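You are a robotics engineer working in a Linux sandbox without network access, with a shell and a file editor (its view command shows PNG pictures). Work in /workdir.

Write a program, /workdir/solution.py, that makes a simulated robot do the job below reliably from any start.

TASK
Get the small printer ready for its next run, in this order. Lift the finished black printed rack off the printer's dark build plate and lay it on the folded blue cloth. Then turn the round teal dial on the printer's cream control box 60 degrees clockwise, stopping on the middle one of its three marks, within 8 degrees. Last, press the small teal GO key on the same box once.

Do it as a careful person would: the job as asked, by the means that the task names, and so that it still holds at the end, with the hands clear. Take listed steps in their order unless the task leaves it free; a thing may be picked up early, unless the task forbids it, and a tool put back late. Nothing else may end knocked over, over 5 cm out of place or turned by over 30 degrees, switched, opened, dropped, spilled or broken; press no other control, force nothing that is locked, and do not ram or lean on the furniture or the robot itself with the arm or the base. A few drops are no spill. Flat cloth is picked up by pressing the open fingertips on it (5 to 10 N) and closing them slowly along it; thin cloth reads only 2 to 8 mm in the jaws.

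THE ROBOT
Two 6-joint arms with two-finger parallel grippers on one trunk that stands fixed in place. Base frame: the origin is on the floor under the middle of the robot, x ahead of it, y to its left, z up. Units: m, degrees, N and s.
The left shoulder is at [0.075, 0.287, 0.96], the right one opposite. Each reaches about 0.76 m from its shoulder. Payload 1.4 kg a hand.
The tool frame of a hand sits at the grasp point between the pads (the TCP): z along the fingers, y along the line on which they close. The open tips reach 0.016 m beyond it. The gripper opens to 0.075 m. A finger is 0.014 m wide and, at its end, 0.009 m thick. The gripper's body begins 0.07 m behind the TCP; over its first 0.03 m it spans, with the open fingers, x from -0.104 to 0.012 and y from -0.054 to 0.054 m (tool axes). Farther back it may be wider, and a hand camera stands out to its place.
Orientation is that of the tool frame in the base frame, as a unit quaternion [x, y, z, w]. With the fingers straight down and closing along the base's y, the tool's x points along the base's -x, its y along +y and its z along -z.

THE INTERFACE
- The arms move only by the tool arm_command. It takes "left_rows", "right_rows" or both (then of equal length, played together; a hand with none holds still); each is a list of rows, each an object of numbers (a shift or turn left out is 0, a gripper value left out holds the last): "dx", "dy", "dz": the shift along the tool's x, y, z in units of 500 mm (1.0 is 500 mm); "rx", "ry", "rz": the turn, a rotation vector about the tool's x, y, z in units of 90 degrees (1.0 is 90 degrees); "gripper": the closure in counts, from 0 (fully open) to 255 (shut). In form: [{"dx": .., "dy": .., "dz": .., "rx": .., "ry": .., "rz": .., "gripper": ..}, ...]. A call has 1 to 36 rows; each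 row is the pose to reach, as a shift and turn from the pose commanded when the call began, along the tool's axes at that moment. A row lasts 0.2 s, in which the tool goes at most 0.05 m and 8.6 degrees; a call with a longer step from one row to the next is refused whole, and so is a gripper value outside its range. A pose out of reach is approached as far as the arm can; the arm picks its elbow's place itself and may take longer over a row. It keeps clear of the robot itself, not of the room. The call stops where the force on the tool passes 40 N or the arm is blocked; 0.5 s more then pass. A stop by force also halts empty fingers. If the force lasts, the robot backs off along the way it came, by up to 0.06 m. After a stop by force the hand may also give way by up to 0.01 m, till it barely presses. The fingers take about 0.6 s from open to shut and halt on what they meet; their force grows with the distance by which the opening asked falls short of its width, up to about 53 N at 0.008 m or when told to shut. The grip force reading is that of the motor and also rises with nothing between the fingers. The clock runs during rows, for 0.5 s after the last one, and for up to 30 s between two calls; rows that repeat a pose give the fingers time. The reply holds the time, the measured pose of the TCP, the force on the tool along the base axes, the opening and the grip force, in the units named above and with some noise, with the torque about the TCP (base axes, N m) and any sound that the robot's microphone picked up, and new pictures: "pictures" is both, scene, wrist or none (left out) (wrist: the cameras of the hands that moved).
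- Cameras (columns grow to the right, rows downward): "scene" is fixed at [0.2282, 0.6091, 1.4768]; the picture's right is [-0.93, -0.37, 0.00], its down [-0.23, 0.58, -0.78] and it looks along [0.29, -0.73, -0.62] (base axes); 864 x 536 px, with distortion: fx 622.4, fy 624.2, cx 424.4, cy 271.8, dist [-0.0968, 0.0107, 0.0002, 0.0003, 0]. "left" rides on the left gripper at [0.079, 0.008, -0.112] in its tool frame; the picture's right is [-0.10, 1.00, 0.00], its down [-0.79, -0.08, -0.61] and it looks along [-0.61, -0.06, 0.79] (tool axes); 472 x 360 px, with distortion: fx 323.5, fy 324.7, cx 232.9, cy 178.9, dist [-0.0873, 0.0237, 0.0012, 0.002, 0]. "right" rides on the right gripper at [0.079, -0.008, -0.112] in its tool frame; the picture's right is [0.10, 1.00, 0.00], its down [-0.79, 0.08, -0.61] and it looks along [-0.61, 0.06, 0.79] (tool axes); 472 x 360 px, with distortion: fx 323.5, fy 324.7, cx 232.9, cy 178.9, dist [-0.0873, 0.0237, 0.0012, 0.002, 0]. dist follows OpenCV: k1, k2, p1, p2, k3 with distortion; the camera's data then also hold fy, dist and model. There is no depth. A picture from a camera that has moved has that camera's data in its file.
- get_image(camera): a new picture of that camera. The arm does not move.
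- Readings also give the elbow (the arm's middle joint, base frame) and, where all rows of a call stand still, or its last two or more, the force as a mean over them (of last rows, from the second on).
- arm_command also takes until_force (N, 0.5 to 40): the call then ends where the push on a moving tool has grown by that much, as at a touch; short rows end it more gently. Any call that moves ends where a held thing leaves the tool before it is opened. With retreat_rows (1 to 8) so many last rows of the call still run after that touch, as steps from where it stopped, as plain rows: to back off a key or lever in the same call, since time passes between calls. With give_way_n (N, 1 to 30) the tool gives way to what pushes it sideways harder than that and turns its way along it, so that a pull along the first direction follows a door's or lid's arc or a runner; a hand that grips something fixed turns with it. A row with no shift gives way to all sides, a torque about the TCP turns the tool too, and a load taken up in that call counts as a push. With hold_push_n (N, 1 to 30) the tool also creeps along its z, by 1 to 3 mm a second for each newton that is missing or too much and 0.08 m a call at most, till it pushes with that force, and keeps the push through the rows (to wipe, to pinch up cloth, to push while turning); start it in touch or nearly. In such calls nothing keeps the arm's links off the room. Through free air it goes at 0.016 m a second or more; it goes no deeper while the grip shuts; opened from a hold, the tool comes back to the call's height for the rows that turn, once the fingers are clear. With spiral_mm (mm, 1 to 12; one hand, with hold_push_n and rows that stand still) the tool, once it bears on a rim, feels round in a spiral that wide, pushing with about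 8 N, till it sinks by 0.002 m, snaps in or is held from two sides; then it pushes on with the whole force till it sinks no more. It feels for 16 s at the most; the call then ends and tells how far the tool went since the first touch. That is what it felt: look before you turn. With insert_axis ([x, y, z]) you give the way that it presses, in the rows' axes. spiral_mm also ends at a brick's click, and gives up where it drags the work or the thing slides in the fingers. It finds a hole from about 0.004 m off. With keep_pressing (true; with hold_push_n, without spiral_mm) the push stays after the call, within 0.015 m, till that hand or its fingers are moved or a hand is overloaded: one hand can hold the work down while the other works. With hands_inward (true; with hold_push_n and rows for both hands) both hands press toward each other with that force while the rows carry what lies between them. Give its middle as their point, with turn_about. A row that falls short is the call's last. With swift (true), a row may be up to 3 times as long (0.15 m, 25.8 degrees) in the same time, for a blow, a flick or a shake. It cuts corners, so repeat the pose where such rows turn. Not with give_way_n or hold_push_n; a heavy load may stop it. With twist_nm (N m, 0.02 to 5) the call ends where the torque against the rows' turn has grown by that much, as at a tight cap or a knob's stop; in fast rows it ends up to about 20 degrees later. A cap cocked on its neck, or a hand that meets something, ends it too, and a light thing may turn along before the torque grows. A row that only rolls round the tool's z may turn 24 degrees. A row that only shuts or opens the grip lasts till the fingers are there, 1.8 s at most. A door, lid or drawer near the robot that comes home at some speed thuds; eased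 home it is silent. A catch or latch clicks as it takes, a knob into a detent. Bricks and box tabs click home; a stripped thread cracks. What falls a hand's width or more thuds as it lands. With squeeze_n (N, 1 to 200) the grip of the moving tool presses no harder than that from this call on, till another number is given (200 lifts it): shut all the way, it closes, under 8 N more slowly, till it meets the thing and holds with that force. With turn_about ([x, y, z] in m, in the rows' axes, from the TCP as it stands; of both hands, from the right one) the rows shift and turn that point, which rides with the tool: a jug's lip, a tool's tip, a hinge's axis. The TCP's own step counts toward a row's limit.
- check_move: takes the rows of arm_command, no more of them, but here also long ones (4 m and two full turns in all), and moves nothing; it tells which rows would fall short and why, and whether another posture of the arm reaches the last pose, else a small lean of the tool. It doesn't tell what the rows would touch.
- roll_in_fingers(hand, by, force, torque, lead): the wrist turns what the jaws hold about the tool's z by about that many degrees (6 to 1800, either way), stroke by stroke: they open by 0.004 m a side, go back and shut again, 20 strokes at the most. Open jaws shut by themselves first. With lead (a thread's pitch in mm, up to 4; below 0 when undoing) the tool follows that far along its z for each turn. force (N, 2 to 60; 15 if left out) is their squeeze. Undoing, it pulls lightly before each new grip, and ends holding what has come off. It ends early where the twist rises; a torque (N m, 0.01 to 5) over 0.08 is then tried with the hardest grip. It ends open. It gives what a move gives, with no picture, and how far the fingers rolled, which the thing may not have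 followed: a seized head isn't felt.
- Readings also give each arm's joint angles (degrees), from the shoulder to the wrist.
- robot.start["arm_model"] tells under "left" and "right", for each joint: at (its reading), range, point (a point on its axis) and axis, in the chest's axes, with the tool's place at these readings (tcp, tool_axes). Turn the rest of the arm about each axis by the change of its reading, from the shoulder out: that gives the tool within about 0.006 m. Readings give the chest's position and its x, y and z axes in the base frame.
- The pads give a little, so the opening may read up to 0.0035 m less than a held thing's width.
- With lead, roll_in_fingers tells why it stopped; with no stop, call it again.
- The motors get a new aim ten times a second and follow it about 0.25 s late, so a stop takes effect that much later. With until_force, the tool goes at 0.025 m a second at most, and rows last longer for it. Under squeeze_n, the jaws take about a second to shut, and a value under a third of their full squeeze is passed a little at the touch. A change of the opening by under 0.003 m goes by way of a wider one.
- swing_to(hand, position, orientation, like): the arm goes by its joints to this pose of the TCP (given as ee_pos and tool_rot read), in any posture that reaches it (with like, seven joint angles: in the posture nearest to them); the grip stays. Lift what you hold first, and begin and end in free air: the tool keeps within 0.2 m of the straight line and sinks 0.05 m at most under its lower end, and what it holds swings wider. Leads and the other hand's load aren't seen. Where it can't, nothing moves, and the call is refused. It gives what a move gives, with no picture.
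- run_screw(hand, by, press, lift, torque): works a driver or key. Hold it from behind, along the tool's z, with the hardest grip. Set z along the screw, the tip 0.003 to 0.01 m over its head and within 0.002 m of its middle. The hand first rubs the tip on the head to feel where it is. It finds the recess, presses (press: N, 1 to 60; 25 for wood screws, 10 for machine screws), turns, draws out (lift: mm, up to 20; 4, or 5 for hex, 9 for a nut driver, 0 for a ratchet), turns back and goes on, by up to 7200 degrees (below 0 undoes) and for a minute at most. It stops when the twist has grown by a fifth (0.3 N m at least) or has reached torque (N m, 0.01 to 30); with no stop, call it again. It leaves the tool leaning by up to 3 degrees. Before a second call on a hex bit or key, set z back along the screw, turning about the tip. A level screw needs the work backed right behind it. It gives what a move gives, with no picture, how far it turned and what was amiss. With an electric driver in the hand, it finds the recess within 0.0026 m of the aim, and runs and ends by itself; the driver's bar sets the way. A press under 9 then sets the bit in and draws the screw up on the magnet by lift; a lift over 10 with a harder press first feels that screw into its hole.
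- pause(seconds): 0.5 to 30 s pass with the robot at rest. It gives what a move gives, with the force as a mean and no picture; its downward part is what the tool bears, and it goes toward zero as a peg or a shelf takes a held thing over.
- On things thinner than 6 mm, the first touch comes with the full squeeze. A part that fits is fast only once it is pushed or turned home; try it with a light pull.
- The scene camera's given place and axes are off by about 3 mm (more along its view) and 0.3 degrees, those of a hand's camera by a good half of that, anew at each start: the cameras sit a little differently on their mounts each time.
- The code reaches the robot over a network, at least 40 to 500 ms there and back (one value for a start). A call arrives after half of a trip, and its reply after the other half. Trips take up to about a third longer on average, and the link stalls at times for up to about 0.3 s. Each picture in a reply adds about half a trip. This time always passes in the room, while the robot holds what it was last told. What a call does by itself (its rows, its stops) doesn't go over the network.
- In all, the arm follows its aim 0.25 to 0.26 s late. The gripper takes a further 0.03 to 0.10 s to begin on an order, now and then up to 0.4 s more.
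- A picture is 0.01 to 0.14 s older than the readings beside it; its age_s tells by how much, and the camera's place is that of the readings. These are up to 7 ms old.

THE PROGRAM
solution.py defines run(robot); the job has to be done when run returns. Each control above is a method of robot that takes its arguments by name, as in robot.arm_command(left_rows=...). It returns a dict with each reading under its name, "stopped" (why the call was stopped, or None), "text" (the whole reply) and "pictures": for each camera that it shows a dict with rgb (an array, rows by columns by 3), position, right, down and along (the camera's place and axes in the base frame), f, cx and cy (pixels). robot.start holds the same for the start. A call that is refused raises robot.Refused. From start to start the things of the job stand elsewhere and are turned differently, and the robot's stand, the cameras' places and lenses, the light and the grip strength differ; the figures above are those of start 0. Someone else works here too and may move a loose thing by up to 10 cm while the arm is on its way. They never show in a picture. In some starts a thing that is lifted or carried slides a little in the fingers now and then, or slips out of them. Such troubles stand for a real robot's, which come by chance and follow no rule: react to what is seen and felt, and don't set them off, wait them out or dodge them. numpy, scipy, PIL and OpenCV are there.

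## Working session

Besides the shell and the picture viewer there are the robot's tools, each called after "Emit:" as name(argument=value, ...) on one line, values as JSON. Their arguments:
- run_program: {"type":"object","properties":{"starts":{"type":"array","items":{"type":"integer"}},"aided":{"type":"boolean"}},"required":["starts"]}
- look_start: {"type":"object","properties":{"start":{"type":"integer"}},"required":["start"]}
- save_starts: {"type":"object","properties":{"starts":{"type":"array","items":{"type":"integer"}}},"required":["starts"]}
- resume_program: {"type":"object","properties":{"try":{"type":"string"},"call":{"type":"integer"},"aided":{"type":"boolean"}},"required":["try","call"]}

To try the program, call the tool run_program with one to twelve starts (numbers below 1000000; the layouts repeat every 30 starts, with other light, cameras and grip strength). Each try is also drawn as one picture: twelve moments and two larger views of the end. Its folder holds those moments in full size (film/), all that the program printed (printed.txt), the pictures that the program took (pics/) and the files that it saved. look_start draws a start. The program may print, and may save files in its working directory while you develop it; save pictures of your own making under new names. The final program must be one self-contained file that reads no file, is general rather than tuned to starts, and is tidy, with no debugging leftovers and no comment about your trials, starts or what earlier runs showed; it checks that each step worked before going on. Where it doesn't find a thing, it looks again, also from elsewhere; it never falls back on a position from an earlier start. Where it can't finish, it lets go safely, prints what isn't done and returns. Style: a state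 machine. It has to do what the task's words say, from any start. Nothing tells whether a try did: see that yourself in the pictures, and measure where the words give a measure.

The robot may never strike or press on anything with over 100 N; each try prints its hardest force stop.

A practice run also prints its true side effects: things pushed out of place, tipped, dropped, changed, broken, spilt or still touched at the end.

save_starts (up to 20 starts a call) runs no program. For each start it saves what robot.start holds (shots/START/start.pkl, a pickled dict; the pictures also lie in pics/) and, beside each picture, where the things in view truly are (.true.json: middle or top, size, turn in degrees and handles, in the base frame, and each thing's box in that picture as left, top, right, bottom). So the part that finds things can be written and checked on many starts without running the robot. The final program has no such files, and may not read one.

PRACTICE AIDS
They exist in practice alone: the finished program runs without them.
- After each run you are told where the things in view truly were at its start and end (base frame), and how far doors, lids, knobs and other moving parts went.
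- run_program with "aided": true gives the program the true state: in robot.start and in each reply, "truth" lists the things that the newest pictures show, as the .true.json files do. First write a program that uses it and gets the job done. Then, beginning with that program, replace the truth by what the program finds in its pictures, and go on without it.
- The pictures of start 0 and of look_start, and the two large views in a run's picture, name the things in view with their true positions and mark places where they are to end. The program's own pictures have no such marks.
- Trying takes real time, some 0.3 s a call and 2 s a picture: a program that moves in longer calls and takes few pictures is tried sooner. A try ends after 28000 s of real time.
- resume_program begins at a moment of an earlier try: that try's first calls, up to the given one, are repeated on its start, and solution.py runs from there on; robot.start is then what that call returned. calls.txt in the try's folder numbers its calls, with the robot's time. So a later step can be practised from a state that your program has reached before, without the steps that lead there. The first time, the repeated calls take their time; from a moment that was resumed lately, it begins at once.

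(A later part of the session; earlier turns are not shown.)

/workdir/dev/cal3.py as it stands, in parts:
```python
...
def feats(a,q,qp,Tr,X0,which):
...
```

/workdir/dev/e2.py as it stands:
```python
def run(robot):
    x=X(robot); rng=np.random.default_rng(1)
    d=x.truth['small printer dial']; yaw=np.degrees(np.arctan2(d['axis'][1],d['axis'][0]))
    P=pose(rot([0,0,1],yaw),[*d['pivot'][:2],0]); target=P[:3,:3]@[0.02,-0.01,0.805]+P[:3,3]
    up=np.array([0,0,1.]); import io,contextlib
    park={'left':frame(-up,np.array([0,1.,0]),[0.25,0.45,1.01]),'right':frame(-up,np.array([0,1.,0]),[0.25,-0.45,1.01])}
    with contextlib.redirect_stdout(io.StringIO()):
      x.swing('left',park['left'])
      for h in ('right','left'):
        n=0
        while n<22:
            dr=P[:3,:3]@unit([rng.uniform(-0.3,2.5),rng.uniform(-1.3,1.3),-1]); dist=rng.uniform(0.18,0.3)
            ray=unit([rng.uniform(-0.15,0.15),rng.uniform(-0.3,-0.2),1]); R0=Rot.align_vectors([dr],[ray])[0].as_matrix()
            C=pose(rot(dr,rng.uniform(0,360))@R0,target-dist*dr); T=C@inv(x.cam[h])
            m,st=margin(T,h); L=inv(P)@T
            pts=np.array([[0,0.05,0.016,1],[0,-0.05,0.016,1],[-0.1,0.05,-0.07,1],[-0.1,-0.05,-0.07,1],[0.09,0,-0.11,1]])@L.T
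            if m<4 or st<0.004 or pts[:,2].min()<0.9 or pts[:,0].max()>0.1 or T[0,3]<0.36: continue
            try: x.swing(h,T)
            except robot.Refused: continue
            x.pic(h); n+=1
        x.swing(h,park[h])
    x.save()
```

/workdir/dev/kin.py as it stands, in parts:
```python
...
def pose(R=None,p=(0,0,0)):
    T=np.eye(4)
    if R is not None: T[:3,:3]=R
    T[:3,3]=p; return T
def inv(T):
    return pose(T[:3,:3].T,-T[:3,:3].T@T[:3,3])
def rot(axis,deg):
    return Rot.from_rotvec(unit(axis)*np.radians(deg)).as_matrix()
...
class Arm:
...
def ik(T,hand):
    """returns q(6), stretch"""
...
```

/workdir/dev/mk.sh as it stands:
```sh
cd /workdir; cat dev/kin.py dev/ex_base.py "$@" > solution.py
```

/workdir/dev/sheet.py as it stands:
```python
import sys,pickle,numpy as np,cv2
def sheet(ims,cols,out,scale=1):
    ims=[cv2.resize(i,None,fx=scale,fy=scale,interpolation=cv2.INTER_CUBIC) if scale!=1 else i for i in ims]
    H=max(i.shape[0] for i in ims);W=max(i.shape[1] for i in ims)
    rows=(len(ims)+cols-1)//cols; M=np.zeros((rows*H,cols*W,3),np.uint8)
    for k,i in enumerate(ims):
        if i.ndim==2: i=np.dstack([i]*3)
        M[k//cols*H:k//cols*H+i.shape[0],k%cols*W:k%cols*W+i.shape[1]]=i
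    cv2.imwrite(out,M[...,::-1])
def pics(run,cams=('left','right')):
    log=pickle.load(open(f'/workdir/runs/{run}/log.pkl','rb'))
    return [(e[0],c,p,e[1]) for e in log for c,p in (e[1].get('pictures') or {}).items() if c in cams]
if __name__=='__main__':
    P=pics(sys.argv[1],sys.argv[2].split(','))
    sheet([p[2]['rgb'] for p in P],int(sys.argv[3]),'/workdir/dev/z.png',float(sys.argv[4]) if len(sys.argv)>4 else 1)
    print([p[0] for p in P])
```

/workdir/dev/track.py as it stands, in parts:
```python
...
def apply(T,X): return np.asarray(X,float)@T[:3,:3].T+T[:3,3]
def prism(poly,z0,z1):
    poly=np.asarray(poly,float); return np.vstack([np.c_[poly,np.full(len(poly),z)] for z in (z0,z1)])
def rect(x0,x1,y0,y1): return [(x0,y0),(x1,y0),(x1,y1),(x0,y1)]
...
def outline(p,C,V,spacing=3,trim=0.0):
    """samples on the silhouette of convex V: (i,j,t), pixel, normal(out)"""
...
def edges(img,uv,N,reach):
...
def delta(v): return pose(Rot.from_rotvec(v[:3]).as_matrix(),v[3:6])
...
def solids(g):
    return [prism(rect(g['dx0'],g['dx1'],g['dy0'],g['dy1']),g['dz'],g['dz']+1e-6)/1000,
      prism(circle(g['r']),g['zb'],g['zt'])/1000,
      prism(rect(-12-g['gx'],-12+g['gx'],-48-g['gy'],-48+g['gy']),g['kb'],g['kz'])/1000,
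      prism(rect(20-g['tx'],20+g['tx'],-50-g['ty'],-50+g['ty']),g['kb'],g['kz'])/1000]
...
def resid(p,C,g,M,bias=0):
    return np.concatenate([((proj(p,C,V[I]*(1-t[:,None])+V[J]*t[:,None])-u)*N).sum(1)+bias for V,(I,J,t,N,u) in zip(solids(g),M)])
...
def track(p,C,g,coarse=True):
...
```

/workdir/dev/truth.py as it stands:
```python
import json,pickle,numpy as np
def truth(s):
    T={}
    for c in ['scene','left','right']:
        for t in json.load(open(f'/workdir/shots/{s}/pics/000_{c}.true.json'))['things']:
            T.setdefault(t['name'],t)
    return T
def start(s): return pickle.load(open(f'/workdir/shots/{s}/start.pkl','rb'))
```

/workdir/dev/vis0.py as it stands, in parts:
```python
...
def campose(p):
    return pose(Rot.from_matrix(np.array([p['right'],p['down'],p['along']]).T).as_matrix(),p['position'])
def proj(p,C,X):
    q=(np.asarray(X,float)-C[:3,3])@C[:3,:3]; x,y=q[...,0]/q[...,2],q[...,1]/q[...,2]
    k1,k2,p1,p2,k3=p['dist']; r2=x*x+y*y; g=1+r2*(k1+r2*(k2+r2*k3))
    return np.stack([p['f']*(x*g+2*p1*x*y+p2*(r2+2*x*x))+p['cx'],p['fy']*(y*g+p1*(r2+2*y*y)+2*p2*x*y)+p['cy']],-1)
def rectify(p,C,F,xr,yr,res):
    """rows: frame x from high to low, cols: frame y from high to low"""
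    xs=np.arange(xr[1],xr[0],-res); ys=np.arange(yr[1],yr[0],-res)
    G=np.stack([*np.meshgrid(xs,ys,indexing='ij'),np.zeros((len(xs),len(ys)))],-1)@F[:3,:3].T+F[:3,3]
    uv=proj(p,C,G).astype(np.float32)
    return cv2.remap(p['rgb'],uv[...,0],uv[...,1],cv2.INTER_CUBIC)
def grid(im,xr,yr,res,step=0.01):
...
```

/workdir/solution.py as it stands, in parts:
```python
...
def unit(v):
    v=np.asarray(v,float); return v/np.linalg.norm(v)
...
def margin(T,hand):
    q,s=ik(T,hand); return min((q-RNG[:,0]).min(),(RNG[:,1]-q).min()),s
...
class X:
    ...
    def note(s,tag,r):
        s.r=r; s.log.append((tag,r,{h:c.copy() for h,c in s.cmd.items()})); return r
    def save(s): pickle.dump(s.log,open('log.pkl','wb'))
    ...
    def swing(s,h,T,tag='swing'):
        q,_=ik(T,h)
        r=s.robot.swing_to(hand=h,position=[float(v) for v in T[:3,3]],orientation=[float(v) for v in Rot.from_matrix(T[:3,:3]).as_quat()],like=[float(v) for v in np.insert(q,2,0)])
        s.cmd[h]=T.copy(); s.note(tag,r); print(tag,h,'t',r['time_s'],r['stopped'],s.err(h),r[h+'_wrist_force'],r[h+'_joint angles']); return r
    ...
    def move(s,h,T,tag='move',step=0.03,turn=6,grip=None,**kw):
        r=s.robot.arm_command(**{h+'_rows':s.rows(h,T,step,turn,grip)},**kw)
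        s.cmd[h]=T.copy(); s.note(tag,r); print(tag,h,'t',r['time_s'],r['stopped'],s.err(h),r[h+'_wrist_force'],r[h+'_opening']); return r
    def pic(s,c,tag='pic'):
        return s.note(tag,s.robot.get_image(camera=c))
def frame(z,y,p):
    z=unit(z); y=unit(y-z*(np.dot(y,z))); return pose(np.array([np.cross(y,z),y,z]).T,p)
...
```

View /workdir/dev/z.png

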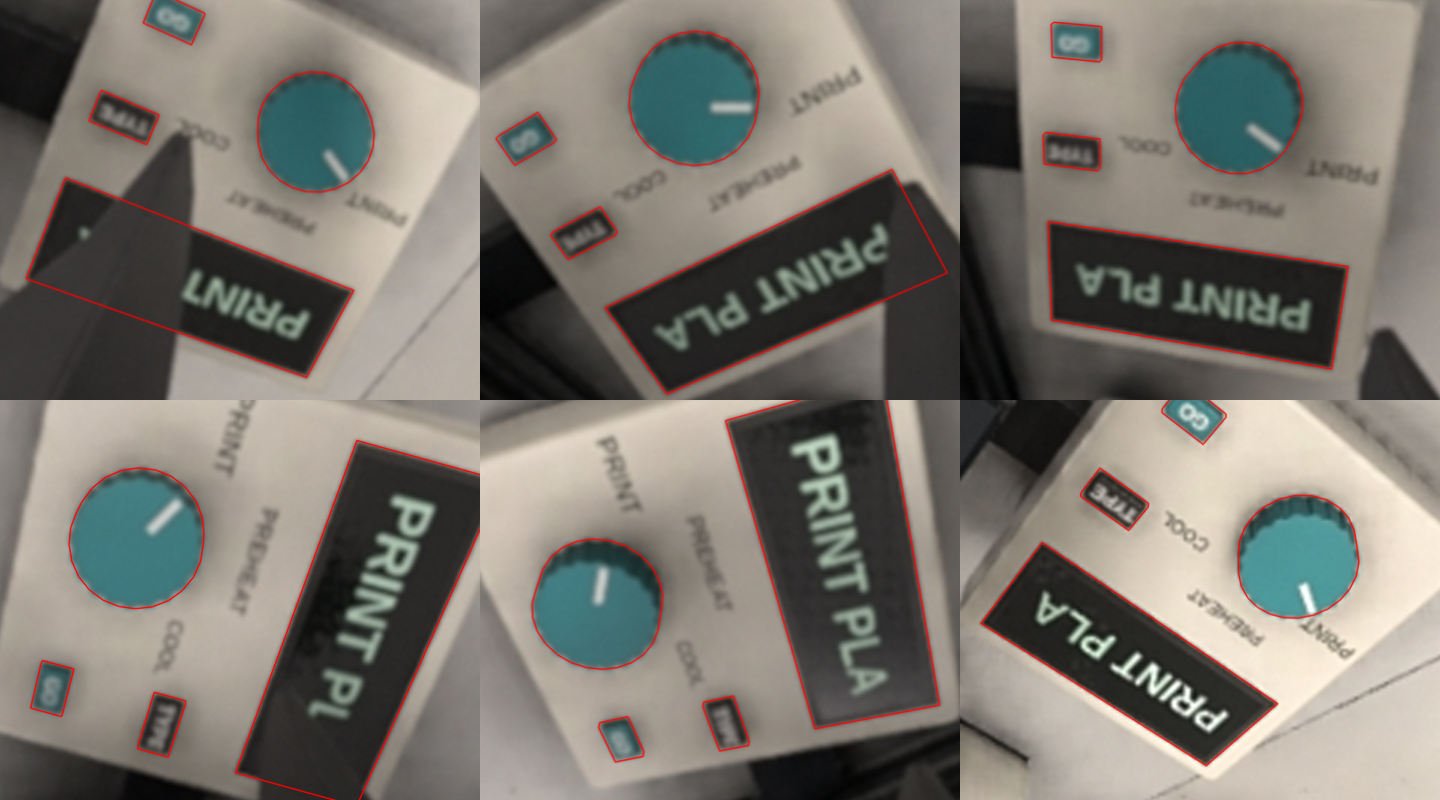

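```bash
cd /workdir; sed -e 's/x.pic(h); n+=1/x.pic(h); x.pic(h); x.note("p",robot.pause(seconds=0.5)); x.pic(h); x.note("p",robot.pause(seconds=1.0)); x.pic(h); n+=1/' -e "s/for h in ('right','left'):/for h in ('right',):/" dev/e2.py > dev/e3.py; sh dev/mk.sh dev/e3.py
```

```text
(no output)
```

Emit:
run_program(starts=[1], aided=true)

```text
start 1: the program ran to its end; ended at 101 s after 156 calls; force stops 0; side effects: none; picture: runs/006_start1/film.png
truly, at the start (base frame, m): printed tool rack middle [0.719, -0.099, 0.86], turned 45.0 degrees; folded cleaning cloth middle [0.341, 0.201, 0.77], turned 39.0 degrees; small printer dial middle [0.535, -0.018, 0.803], turned to 0.0 degrees (shut 0.0, open 120.0); go key middle [0.562, -0.059, 0.794], slid to -0.0 (shut 0.0, open 0.002); usb stick middle [0.368, 0.389, 0.764], turned -25.0 degrees; small printer feed tube middle [0.655, 0.122, 1.117]; small printer type key middle [0.585, -0.039, 0.805], slid to -0.0 (shut 0.0, open 0.002); crimson pla spool middle [0.555, 0.343, 0.81], turned -25.0 degrees; brass nozzle middle [0.419, 0.44, 0.769], turned -45.0 degrees; nozzle dish middle [0.428, 0.449, 0.767], turned 45.0 degrees; brass nozzle middle [0.436, 0.457, 0.769], turned -45.0 degrees
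truly, at the end (base frame, m): printed tool rack middle [0.719, -0.099, 0.86], turned 45.0 degrees; folded cleaning cloth middle [0.341, 0.201, 0.77], turned 39.0 degrees; small printer dial middle [0.535, -0.018, 0.803], turned to 0.0 degrees (shut 0.0, open 120.0); go key middle [0.562, -0.059, 0.794], slid to -0.0 (shut 0.0, open 0.002); art brush middle [0.211, 0.536, 0.765], turned -43.0 degrees; printed enclosure middle [0.35, 0.52, 0.771], turned -45.0 degrees; marker pen middle [0.216, 0.569, 0.769], turned -48.0 degrees; usb stick middle [0.368, 0.389, 0.764], turned -25.0 degrees; printed plaque middle [0.267, 0.599, 0.767], turned -45.0 degrees; brass nozzle middle [0.419, 0.44, 0.769], turned -45.0 degrees; dryer dial middle [0.369, 0.598, 0.784], turned to 0.0 degrees (shut 0.0, open 120.0); nozzle dish middle [0.428, 0.449, 0.767], turned 45.0 degrees; brass nozzle middle [0.436, 0.457, 0.769], turned -45.0 degrees; dryer start key middle [0.33, 0.648, 0.786], slid to -0.0 (shut 0.0, open 0.002); filler tin middle [0.198, 0.672, 0.771], turned -45.0 degrees; filler tin lid middle [0.129, 0.646, 0.762], turned -20.0 degrees
truly, parts that move: small printer dial turns from 0 (shut) to 120 (open) degrees: 0 at the start, 0 to 0 on the way, 0 at the end; go key slides from 0 (shut) to 2 (open) mm: -0 at the start, -0 to -0 on the way, -0 at the end; small printer type key slides from 0 (shut) to 2 (open) mm: -0 at the start, -0 to -0 on the way, -0 at the end; dryer dial turns from 0 (shut) to 120 (open) degrees: 0 at the start, 0 to 0 on the way, 0 at the end; dryer start key slides from 0 (shut) to 2 (open) mm: -0 at the start, -0 to -0 on the way, -0 at the end; small printer head slides from -15 (shut) to 210 (open) mm: 0 at the start, 0 to 0 on the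 way, 0 at the end; small printer bed slides from 0 (shut) to 170 (open) mm: 0 at the start, 0 to 0 on the way, 0 at the end; small printer power switch turns from -12 (shut) to 12 (open) degrees: 12 at the start, 12 to 12 on the way, 12 at the end
```

```bash
cd /workdir; cat > dev/cal6.py <<'E'
import sys; sys.path.insert(0,'dev')
from cal3 import *
from sheet import *
np.set_printoptions(precision=1,suppress=True,linewidth=200)
def tool(r,h): return pose(Rot.from_quat(r[h+'_tool_rot']).as_matrix(),r[h+'_ee_pos'])
g,good=pickle.load(open('dev/cal1.pkl','rb'))
s=1;h='right'
F=pose(rot([0,0,1],45)@rot([0,1,0],-20),truth(s)['small printer dial']['pivot'])
X0=inv(tool(start(s),h))@campose(start(s)['pictures'][h])
out=[]
for k,(tag,c,p,r) in enumerate(pics('006_start1')):
    C,M,e,n,b=track(p,inv(F)@campose(p),g); Tr=campose(p)@inv(X0); Tt=F@C@inv(X0)
    out.append((Tr,Tt))
    if k//4 in (5,8,9,12,13,20,21):
        print(k//4,np.degrees(Rot.from_matrix(Tt[:3,:3]@Tr[:3,:3].T).as_rotvec()),(Tt-Tr)[:3,3]*1000,Tr[:3,3]*1000,p['age_s'])
pickle.dump(out,open('dev/cal6.pkl','wb'))
a=Arm(start(s),h)
for which in (['off'],['off','base','baset'],['off','base','baset','toolt'],['off','base','baset','toolt','grav']):
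    A=[];b=[]
    for Tr,Tt in out[3::4]:
        q=ik(Tr,h)[0]; F,N=feats(a,q,q,Tr,X0,which); A.append(F)
        b.append(np.r_[Rot.from_matrix(Tt[:3,:3]@Tr[:3,:3].T).as_rotvec(),(Tt-Tr)[:3,3]])
    w=np.tile([1/np.radians(0.3)]*3+[1000]*3,len(b)); A=np.vstack(A); b=np.concatenate(b)
    x=least_squares(lambda x: np.r_[(b-A@x)*w,x*0.1],np.zeros(A.shape[1]),loss='cauchy').x
    e=(b-A@x).reshape(-1,6); print(which,np.degrees(e[:,:3].std(0)),e[:,3:].std(0)*1000,x)
E
python3 dev/cal6.py
```

```text
5 [-4.1  1.2  2.7] [-2.8 -3.4 -8.3] [461.6  -3.9 935.1] 0.1
5 [-4.1  1.2  2.4] [-1.3 -5.4 -8.2] [461.5  -3.7 935.2] 0.087
5 [-4.1  1.2  2.4] [-1.  -5.5 -8. ] [461.5  -3.6 935.4] 0.106
5 [-4.1  1.2  2.4] [-1.  -5.5 -8. ] [461.5  -3.6 935.5] 0.093
8 [-3.1  0.9  1.2] [ 2.6 -6.2 -7. ] [ 547.5 -127.2  916.2] 0.108
8 [-2.9  1.2  1.6] [ 1.1 -3.8 -8. ] [ 547.6 -127.3  917. ] 0.109
8 [-2.9  1.1  1.6] [ 0.9 -3.4 -7.5] [ 547.8 -127.4  916.9] 0.094
8 [-2.9  1.2  1.7] [ 1.1 -3.4 -7.4] [ 547.8 -127.4  917.1] 0.104
9 [-4.3  3.7  2.9] [ -8.  -11.  -13.1] [490.3 -69.3 945.1] 0.076
9 [-3.9  3.4  2.8] [ -5.2 -10.1 -12. ] [489.7 -69.3 942.7] 0.087
9 [-2.9  1.4  2.8] [ 0.  -7.3 -4.1] [490.2 -69.  943.6] 0.105
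9 [-2.9  1.3  2.8] [-0.2 -7.3 -3.9] [490.2 -68.9 943.6] 0.092
12 [-3.8  2.5  2.7] [ -4.7  -8.6 -10.1] [492.  -35.2 924.4] 0.083
12 [-3.7  2.2  2.6] [-4.  -8.2 -8.5] [491.4 -35.4 923.8] 0.093
12 [-3.3  1.5  2.6] [-2.2 -7.3 -5.5] [492.9 -34.6 926.1] 0.088
12 [-3.3  1.5  2.6] [-2.3 -7.3 -5.4] [493.1 -34.6 926.2] 0.109
13 [-2.1 -1.   2.4] [11.9 -0.1 13.1] [472.9 -46.4 928.6] 0.081
13 [-2.5 -0.6  2.4] [10.8 -0.9 10.4] [472.8 -46.4 928.3] 0.091
13 [-4.1  1.7  2.4] [ 1.4 -7.3 -4. ] [471.6 -47.5 926.1] 0.076
13 [-4.1  1.7  2.4] [ 1.4 -7.4 -4. ] [471.5 -47.5 926.1] 0.076
20 [-4.4  4.9  2.8] [-13.7  -7.5 -23.8] [515.5 -42.2 937.8] 0.105
20 [-4.4  4.7  2.8] [-13.1  -7.  -23.6] [513.  -43.3 934.5] 0.082
20 [-3.1  1.5  2.7] [-5.1 -3.6 -7.1] [513.2 -43.3 937. ] 0.101
20 [-3.1  1.5  2.7] [-4.9 -3.6 -7. ] [513.3 -43.3 937. ] 0.078
21 [-2.5 -0.6  2.6] [6.1 1.8 7.3] [507.9   1.5 926.8] 0.077
21 [-2.5 -0.5  2.6] [5.9 1.5 6.4] [507.9   1.8 926. ] 0.097
21 [-3.9  1.9  2.6] [-1.8 -3.  -8.9] [507.4   1.5 923.5] 0.082
21 [-3.9  2.   2.6] [-1.7 -3.1 -8.8] [507.4   1.5 923.5] 0.092
['off'] [0.2 0.2 0.1] [1.4 2.3 1.5] [ 0.1  2.7 -3.8  4.1  1.4 -3. ]
['off', 'base', 'baset'] [0.2 0.2 0.1] [0.8 1.4 0.6] [ 0.3  0.5 -1.1  3.6  1.1 -2.7 -0.4 -0.1  8.5  1.  -3.4]
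['off', 'base', 'baset', 'toolt'] [0.2 0.2 0.1] [0.6 0.8 0.5] [ 0.4  0.2 -0.5  3.   1.2 -2.6 -0.5  0.   9.2  0.6 -0.4  1.5  0.1  0.9]
['off', 'base', 'baset', 'toolt', 'grav'] [0.2 0.2 0.1] [0.6 0.8 0.5] [ 0.4  1.4  1.6  2.7  1.3 -2.6  0.  -0.8  9.4  0.9  0.3  1.5  0.1  2.1 -0.  -0.3  0.6  0.8]
```

```bash
cd /workdir; cat > dev/e4.py <<'E'
def plan(x,start):
    C=campose(start['pictures']['scene']); out=[]
    for axis in (1,0):
        best=None
        for px in np.arange(0.3,0.56,0.04):
          for py in np.arange(0.1,0.4,0.04):
            for pz in (1.05,1.1,1.15,1.2):
              p=np.array([px,py,pz]); v=unit(p-C[:3,3])
              for sg in (1,-1):
                for a in range(0,360,10):
                    z=rot(v,a)@unit(np.cross(v,[0,0,1])); T=frame(z,v*sg if axis==1 else np.cross(z,v*sg),p+z*0.1)
                    m,st=margin(T,'left')
                    if m>3 and st>0.01 and T[0,3]<0.56 and T[2,3]>1.0 and T[0,3]>0.25:
                        sc=np.degrees(np.arccos(v@C[:3,2]))/100+np.linalg.norm(p-C[:3,3])+ (z@[1,0,0]<0.2)
                        if best is None or sc<best[0]: best=(sc,T)
        out.append(best[1])
    return out
def run(robot):
    x=X(robot); x.swing('right',frame([0,0,-1],np.array([0,1.,0]),[0.25,-0.45,1.01]))
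    for T in plan(x,robot.start):
        x.swing('left',T); x.note('p',robot.pause(seconds=1.0)); x.pic('scene')
    x.move('left',x.cmd['left'],grip=255);  x.note('p',robot.pause(seconds=1.0)); x.pic('scene'); x.pic('left')
    x.save()
E
sh dev/mk.sh dev/e4.py; python3 -c "
from solution import *
import sys; sys.path.insert(0,'dev')
from truth import *
for T in plan(None,start(0)): print(T.round(2),ik(T,'left'))"
```

```text
[[-0.86 -0.26  0.44  0.38]
 [ 0.13  0.72  0.68  0.37]
 [-0.49  0.64 -0.59  1.14]
 [ 0.    0.    0.    1.  ]] (array([  9.9958498 ,   1.73283556,  78.18511152,  72.08568091,
       138.42408905,   1.95478667]), np.float64(0.07941008315265236))
[[ 0.26 -0.92  0.28  0.37]
 [-0.72  0.01  0.69  0.37]
 [-0.64 -0.38 -0.66  1.13]
 [ 0.    0.    0.    1.  ]] (array([  3.29843608,  -3.80219313,  79.55821783,  84.32700627,
       135.20495324,  93.65118512]), np.float64(0.08273647788306115))
```

Emit:
run_program(starts=[0], aided=true)

```text
start 0: the program ran to its end; ended at 20 s after 11 calls; force stops 0; side effects: none; picture: runs/007_start0/film.png
truly, at the start (base frame, m): printed tool rack middle [0.755, -0.063, 0.86], turned 45.0 degrees; folded cleaning cloth middle [0.454, 0.126, 0.77], turned -104.0 degrees; small printer dial middle [0.57, 0.017, 0.803], turned to 0.0 degrees (shut 0.0, open 120.0); go key middle [0.597, -0.023, 0.794], slid to -0.0 (shut 0.0, open 0.002); small printer type key middle [0.62, -0.003, 0.805], slid to -0.0 (shut 0.0, open 0.002); small printer feed tube middle [0.691, 0.158, 1.117]
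truly, at the end (base frame, m): printed tool rack middle [0.755, -0.063, 0.86], turned 45.0 degrees; folded cleaning cloth middle [0.454, 0.126, 0.77], turned -104.0 degrees; small printer dial middle [0.57, 0.017, 0.803], turned to 0.0 degrees (shut 0.0, open 120.0); go key middle [0.597, -0.023, 0.794], slid to -0.0 (shut 0.0, open 0.002); small printer feed tube middle [0.691, 0.158, 1.117]; crimson pla spool middle [0.59, 0.379, 0.81], turned -25.0 degrees; small printer spool turntable middle [0.59, 0.379, 0.778], turned to -0.0 degrees (shut 0.0, open 360.0)
truly, parts that move: small printer dial turns from 0 (shut) to 120 (open) degrees: 0 at the start, 0 to 0 on the way, 0 at the end; go key slides from 0 (shut) to 2 (open) mm: -0 at the start, -0 to -0 on the way, -0 at the end; small printer type key slides from 0 (shut) to 2 (open) mm: -0 at the start, -0 to -0 on the way, -0 at the end; small printer spool turntable turns from 0 (shut) to 360 (open) degrees: -0 at the start, -0 to -0 on the way, -0 at the end
swing right t 1.5 None (array([ 2.5, -1.7, -0.4]), array([-0.5,  0.1, -0.1])) [3.5, -1.4, 1.6] [-32.4, 2.0, 0.0, 95.7, 82.0, 90.4, -32.3]
swing left t 11.9 None (array([ 1.4, -1.6, -4.5]), array([-0.1,  0.3, -0. ])) [-1.2, 0.0, -3.9] [10.2, 1.9, 0.0, 78.9, 71.6, 138.3, 2.2]
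swing left t 15.0 None (array([ 2.3, -0.3, -0.6]), array([ 0.5,  0.2, -0.4])) [-1.4, 0.4, -3.5] [3.5, -3.5, 0.0, 79.7, 83.8, 135.6, 93.2]
move left t 18.0 None (array([ 0.8,  0.2, -1.6]), array([ 0.1,  0.4, -0. ])) [0.1, -0.8, 0.3] 0.0
```

```bash
cd /workdir; python3 - <<'E'
import sys,glob; sys.path.insert(0,'dev')
from sheet import *
from vis0 import *
def tool(r,h): return pose(Rot.from_quat(r[h+'_tool_rot']).as_matrix(),r[h+'_ee_pos'])
run=sorted(glob.glob('runs/*_start0'))[-1]
log=pickle.load(open(run+'/log.pkl','rb')); L=[]
for i,e in enumerate(log):
    if e[0]=='pic' and 'scene' in e[1]['pictures'] and len(L)<2:
        p=e[1]['pictures']['scene']; T=tool(log[i-1][1],'left'); p['rgb']=np.clip(((p['rgb']/255.)**0.6)*330,0,255).astype(np.uint8)
        # plane axes: first = tool z, second = tool x or y
        F=T@pose(np.array([[0,0,1],[1,0,0],[0,1,0]]).T if not L else np.array([[0,0,1],[0,1,0],[-1,0,0]]).T,[0,0,0] if not L else [-0.03,0,0])
        xr,yr=(-0.29,0.04),(-0.14,0.14)
        L.append(grid(rectify(p,campose(p),F,xr,yr,0.0004),xr,yr,0.0004,0.02))
sheet(L,2,'dev/z.png')
E
```

```text
(no output)
```

View /workdir/dev/z.png

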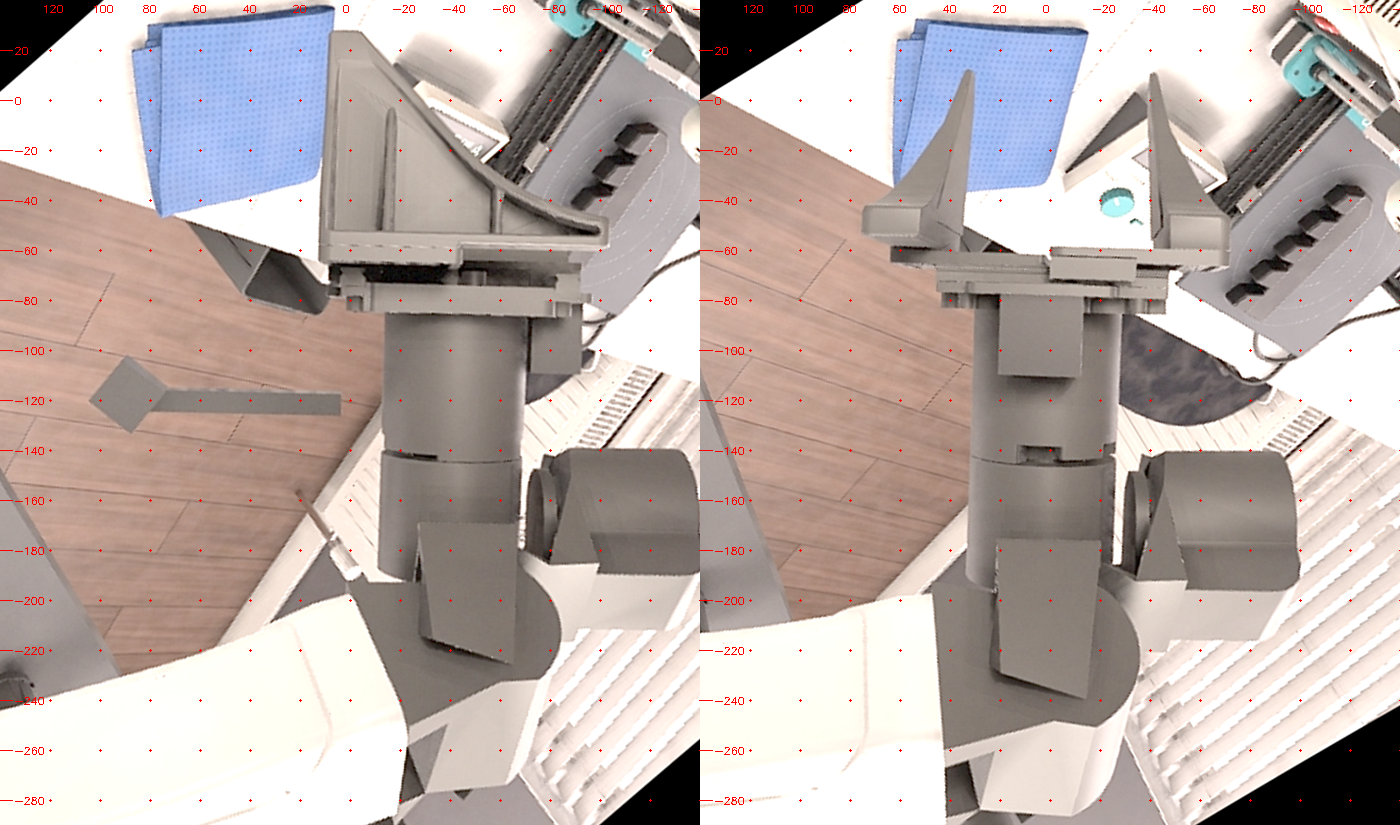

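```bash
cd /workdir; cat > dev/geo1.py <<'E'
import sys; sys.path.insert(0,'dev')
from sheet import *
from truth import *
from track import *
g,good=pickle.load(open('dev/cal1.pkl','rb'))
def pframe(s):
    d=truth(s)['small printer dial']; yaw=np.round(np.degrees(np.arctan2(d['axis'][1],d['axis'][0])))
    return pose(rot([0,0,1],yaw),[*d['pivot'][:2],0])
PANEL=pose(rot([0,1,0],-20),[0,0,0.799])
def scene_cam(s):
    p=start(s)['pictures']['scene']; C=inv(pframe(s)@PANEL)@campose(p)
    img=p['rgb'][...,0].astype(np.float32)
    for reach in (6,4,3,2):
        M=[]
        for k,V in enumerate(solids(g)):
            I,J,t,N=outline(p,C,V,spacing=2,trim=0 if k==1 else 1.5)
            uv=proj(p,C,V[I]*(1-t[:,None])+V[J]*t[:,None]); off,st,o=edges(img,uv,N,reach); ok=st>25
            M.append((I[ok],J[ok],t[ok],N[ok],(uv+N*off[:,None])[ok]))
        C0=C
        r=least_squares(lambda v: np.r_[resid(p,C@delta(v),g,M,v[6]),v[:3]/0.005,v[3:6]/0.002,v[6]*3],np.zeros(7),loss='cauchy',f_scale=reach/6,x_scale=[.01]*3+[.001]*3+[1])
        C=C@delta(r.x)
    return p,PANEL@C
if __name__=='__main__':
    cams={s:scene_cam(s) for s in range(40)}; pickle.dump(cams,open('dev/scams.pkl','wb'))
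    gam=lambda im: np.clip(((im/255.)**0.6)*330,0,255).astype(np.uint8)
    xr,yr=(-0.16,0.34),(-0.56,0.40); res=0.0012
    a=np.median([rectify(p,C,pose(None,[0,0,0.76]),xr,yr,res) for p,C in cams.values()],0).astype(np.uint8)
    b=np.median([rectify(p,C,pose(None,[0,0,0.85]),xr,yr,res) for p,C in cams.values()],0).astype(np.uint8)
    A=np.vstack([grid(gam(a),xr,yr,res,0.04),grid(gam(b),xr,yr,res,0.04)])
    S=[s for s in range(40) if abs(truth(s)['printed tool rack']['yaw']-45)<1]
    xr,yr=(-0.04,0.17),(-0.235,-0.14); res=0.00025
    L=[grid(gam(np.median([rectify(*cams[s],pose(None,[0,0,z]),xr,yr,res) for s in S],0)),xr,yr,res) for z in (0.865,0.870)]
    B=np.hstack(L); H=min(len(A),len(B)); cv2.imwrite('dev/z.png',np.hstack([A[:H],B[:H]])[...,::-1])
    for n in ('printed tool rack',): print(np.mean([apply(inv(pframe(s)),truth(s)[n]['centre']) for s in S],0))
E
python3 dev/geo1.py
```

```text
[ 0.07196776 -0.18746186  0.86      ]
```

View /workdir/dev/z.png

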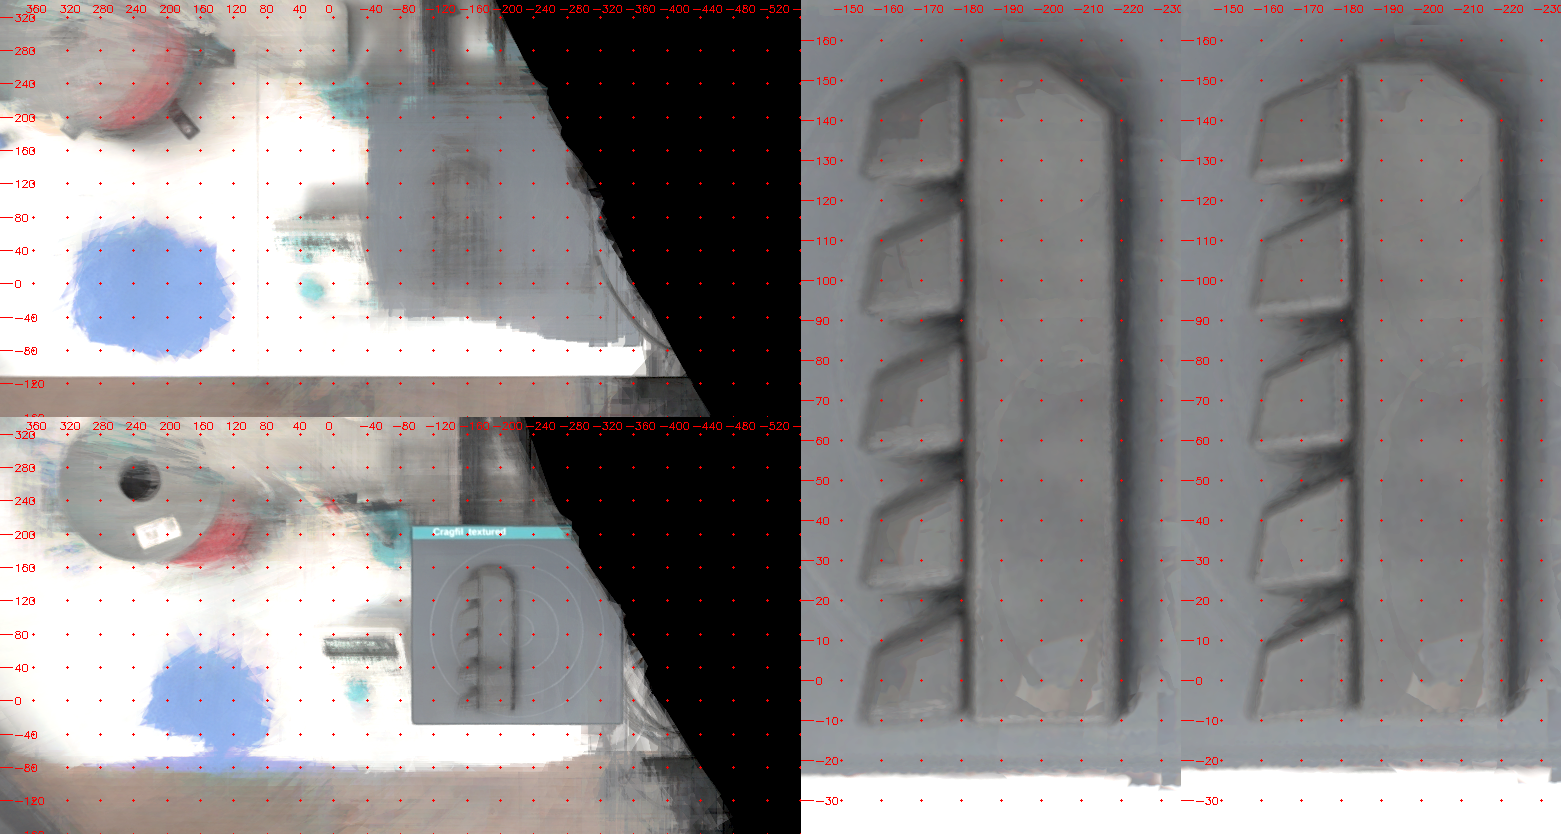

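```bash
cd /workdir; cat > dev/geo2.py <<'E'
import sys; sys.path.insert(0,'dev')
from geo1 import *
gam=lambda im: np.clip(((im/255.)**0.6)*330,0,255).astype(np.uint8)
S=[start(s)['pictures']['scene'] for s in range(40)]
def med(items,F,xr,yr,res):
    A=[]
    for p,C in items:
        im=rectify(p,C,F,xr,yr,res).astype(np.float32); im[im.sum(2)==0]=np.nan; A.append(im)
    return np.nan_to_num(np.nanmedian(A,0)).astype(np.uint8)
import warnings; warnings.simplefilter('ignore')
it=[(p,campose(p)) for p in S]
xr,yr=(-0.2,0.2),(-0.5,0.5); res=0.0014
a=grid(gam(med(it,pose(None,[0,0,0.893]),xr,yr,res)),xr,yr,res,0.05)
# front face of the beam: plane x=0.12, axes z,y
F=pose(np.array([[0,0,1],[0,1,0],[-1,0,0]]).T,[0.12,0,0]); xr=(0.7,1.1)
b=grid(gam(med([i for i in it if i[1][0,3]>0.6],F,xr,yr,res)),xr,yr,res,0.05)
cams=pickle.load(open('dev/scams.pkl','rb'))
def show(s,lines,box):
    p,C=cams[s]; im=gam(cv2.resize(p['rgb'],None,fx=2,fy=2,interpolation=cv2.INTER_CUBIC))
    for lo,hi in lines:
        V=prism(rect(lo[0],hi[0],lo[1],hi[1]),lo[2],hi[2]); uv=proj(p,C,V)*2+.5
        for i in range(4):
            for m,n in ((i,(i+1)%4),(i+4,(i+1)%4+4),(i,i+4)): cv2.line(im,tuple(np.int32(uv[m])),tuple(np.int32(uv[n])),(255,0,0),1,cv2.LINE_AA)
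    return im[box[1]:box[1]+570,box[0]:box[0]+700]
B=[((-0.035,-0.347,0.76),(0.21,-0.093,0.85)),((0.16,-0.15,0.92),(0.23,-0.08,1.04)),((0.19,-0.42,0.76),(0.33,0.05,1.2))]
sheet([np.vstack([a,b]),show(22,B,(850,250)),show(23,B,(950,400)),show(0,B,(150,300))],2,'dev/z.png')
E
python3 dev/geo2.py
```

```text
(no output)
```

View /workdir/dev/z.png

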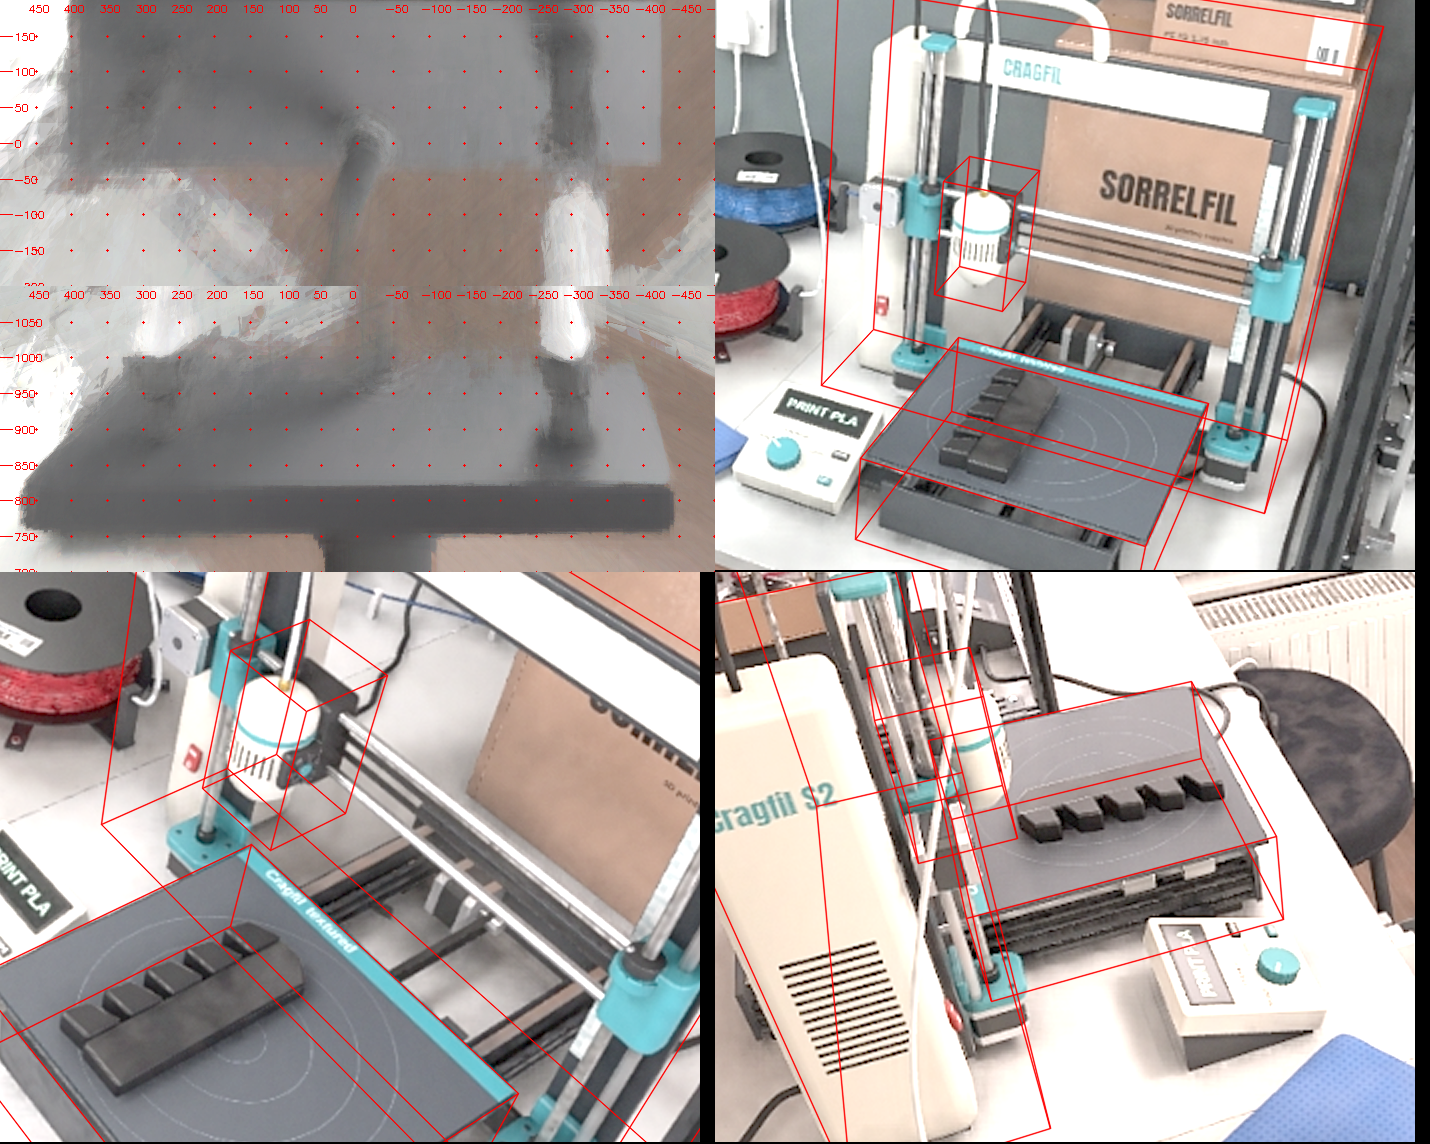

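```bash
cd /workdir; cat > dev/col1.py <<'E'
import sys; sys.path.insert(0,'dev')
from geo1 import *
cams=pickle.load(open('dev/scams.pkl','rb'))
L=[];np.set_printoptions(precision=0,suppress=True)
for s in range(40):
    p,C=cams[s]; t=truth(s); r=t['printed tool rack']; P=pframe(s)
    F=inv(P)@pose(rot([0,0,1],r['yaw']),r['centre'])
    im=rectify(p,C,F@pose(None,[0,0,0.005]),(-0.1,0.1),(-0.06,0.06),0.001).astype(np.float32)
    cl=rectify(p,C,inv(P)@pose(None,t['folded cleaning cloth']['centre']),(-0.04,0.04),(-0.04,0.04),0.002)
    dl=rectify(p,C,PANEL@pose(None,[0,0,0.01]),(-0.01,0.01),(-0.01,0.01),0.002)
    cr=rectify(p,C,PANEL,(-0.028,-0.02),(-0.035,0.03),0.002)
    m=lambda a: np.median(a.reshape(-1,3),0)
    if s%2==0: print(s,m(im[30:170,60:85]),m(im[30:170,110:120]),m(im[30:170,0:12]),'cloth',m(cl),'dial',m(dl),'cream',m(cr))
    if s<20:
        lg=np.log(im+8); lum=lg.mean(2); ch=lg[...,2]-lg[...,0]
        n=lambda a,k: np.clip(128+(a-np.median(a))*k,0,255).astype(np.uint8)
        L.append(np.hstack([n(lum,200),n(ch,500)]))
sheet(L,7,'dev/z.png')
E
python3 dev/col1.py
```

```text
0 [85. 76. 74.] [101.  93.  95.] [51. 48. 49.] cloth [ 66.  84. 130.] dial [ 93. 153. 154.] cream [239. 214. 196.]
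2 [39. 38. 36.] [51. 53. 56.] [59. 61. 63.] cloth [ 61.  85. 134.] dial [ 62. 126. 130.] cream [193. 184. 171.]
4 [54. 55. 55.] [66. 71. 75.] [71. 75. 78.] cloth [ 63.  91. 145.] dial [ 61. 113. 119.] cream [166. 171. 162.]
6 [62. 61. 61.] [67. 69. 74.] [221. 218. 216.] cloth [ 65.  92. 148.] dial [ 67. 132. 139.] cream [188. 182. 174.]
8 [43. 44. 44.] [56. 61. 65.] [161. 165. 163.] cloth [ 62.  90. 145.] dial [ 72. 145. 152.] cream [204. 206. 196.]
10 [74. 70. 67.] [74. 73. 74.] [58. 58. 59.] cloth [ 65.  88. 138.] dial [ 50. 103. 107.] cream [149. 142. 130.]
12 [68. 66. 67.] [74. 75. 80.] [73. 74. 79.] cloth [ 68.  94. 150.] dial [ 48. 106. 112.] cream [171. 166. 158.]
14 [36. 35. 34.] [49. 52. 55.] [58. 61. 64.] cloth [ 53.  74. 116.] dial [ 73. 146. 150.] cream [227. 218. 202.]
16 [45. 50. 53.] [57. 66. 75.] [197. 213. 223.] cloth [ 56.  88. 149.] dial [ 70. 149. 167.] cream [207. 221. 224.]
18 [71. 70. 67.] [65. 64. 62.] [69. 71. 74.] cloth [ 69.  98. 155.] dial [ 61. 133. 140.] cream [182. 177. 166.]
20 [65. 66. 65.] [71. 75. 79.] [68. 73. 77.] cloth [ 51.  75. 123.] dial [ 62. 134. 145.] cream [192. 192. 186.]
22 [33. 32. 32.] [48. 53. 58.] [50. 55. 60.] cloth [ 66.  96. 154.] dial [ 63. 140. 148.] cream [200. 198. 187.]
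24 [43. 42. 41.] [61. 63. 66.] [61. 64. 67.] cloth [ 56.  78. 125.] dial [ 86. 152. 157.] cream [230. 222. 210.]
26 [77. 75. 71.] [81. 83. 84.] [255. 254. 246.] cloth [ 75. 105. 161.] dial [ 86. 166. 168.] cream [254. 251. 229.]
28 [35. 34. 34.] [48. 48. 47.] [52. 55. 60.] cloth [ 66.  93. 149.] dial [ 59. 116. 124.] cream [162. 156. 148.]
30 [38. 37. 36.] [56. 59. 63.] [58. 60. 64.] cloth [ 56.  79. 127.] dial [ 65. 123. 128.] cream [180. 174. 163.]
32 [81. 79. 76.] [88. 91. 92.] [90. 92. 94.] cloth [ 80. 111. 172.] dial [ 70. 142. 146.] cream [219. 214. 199.]
34 [69. 68. 63.] [69. 71. 71.] [71. 73. 73.] cloth [ 64.  90. 140.] dial [ 55. 115. 119.] cream [165. 164. 150.]
36 [80. 81. 83.] [65. 69. 73.] [219. 221. 221.] cloth [ 58.  83. 135.] dial [ 51. 111. 119.] cream [159. 158. 150.]
38 [63. 64. 67.] [58. 62. 67.] [208. 213. 215.] cloth [ 56.  82. 133.] dial [ 42.  99. 106.] cream [152. 155. 149.]
```

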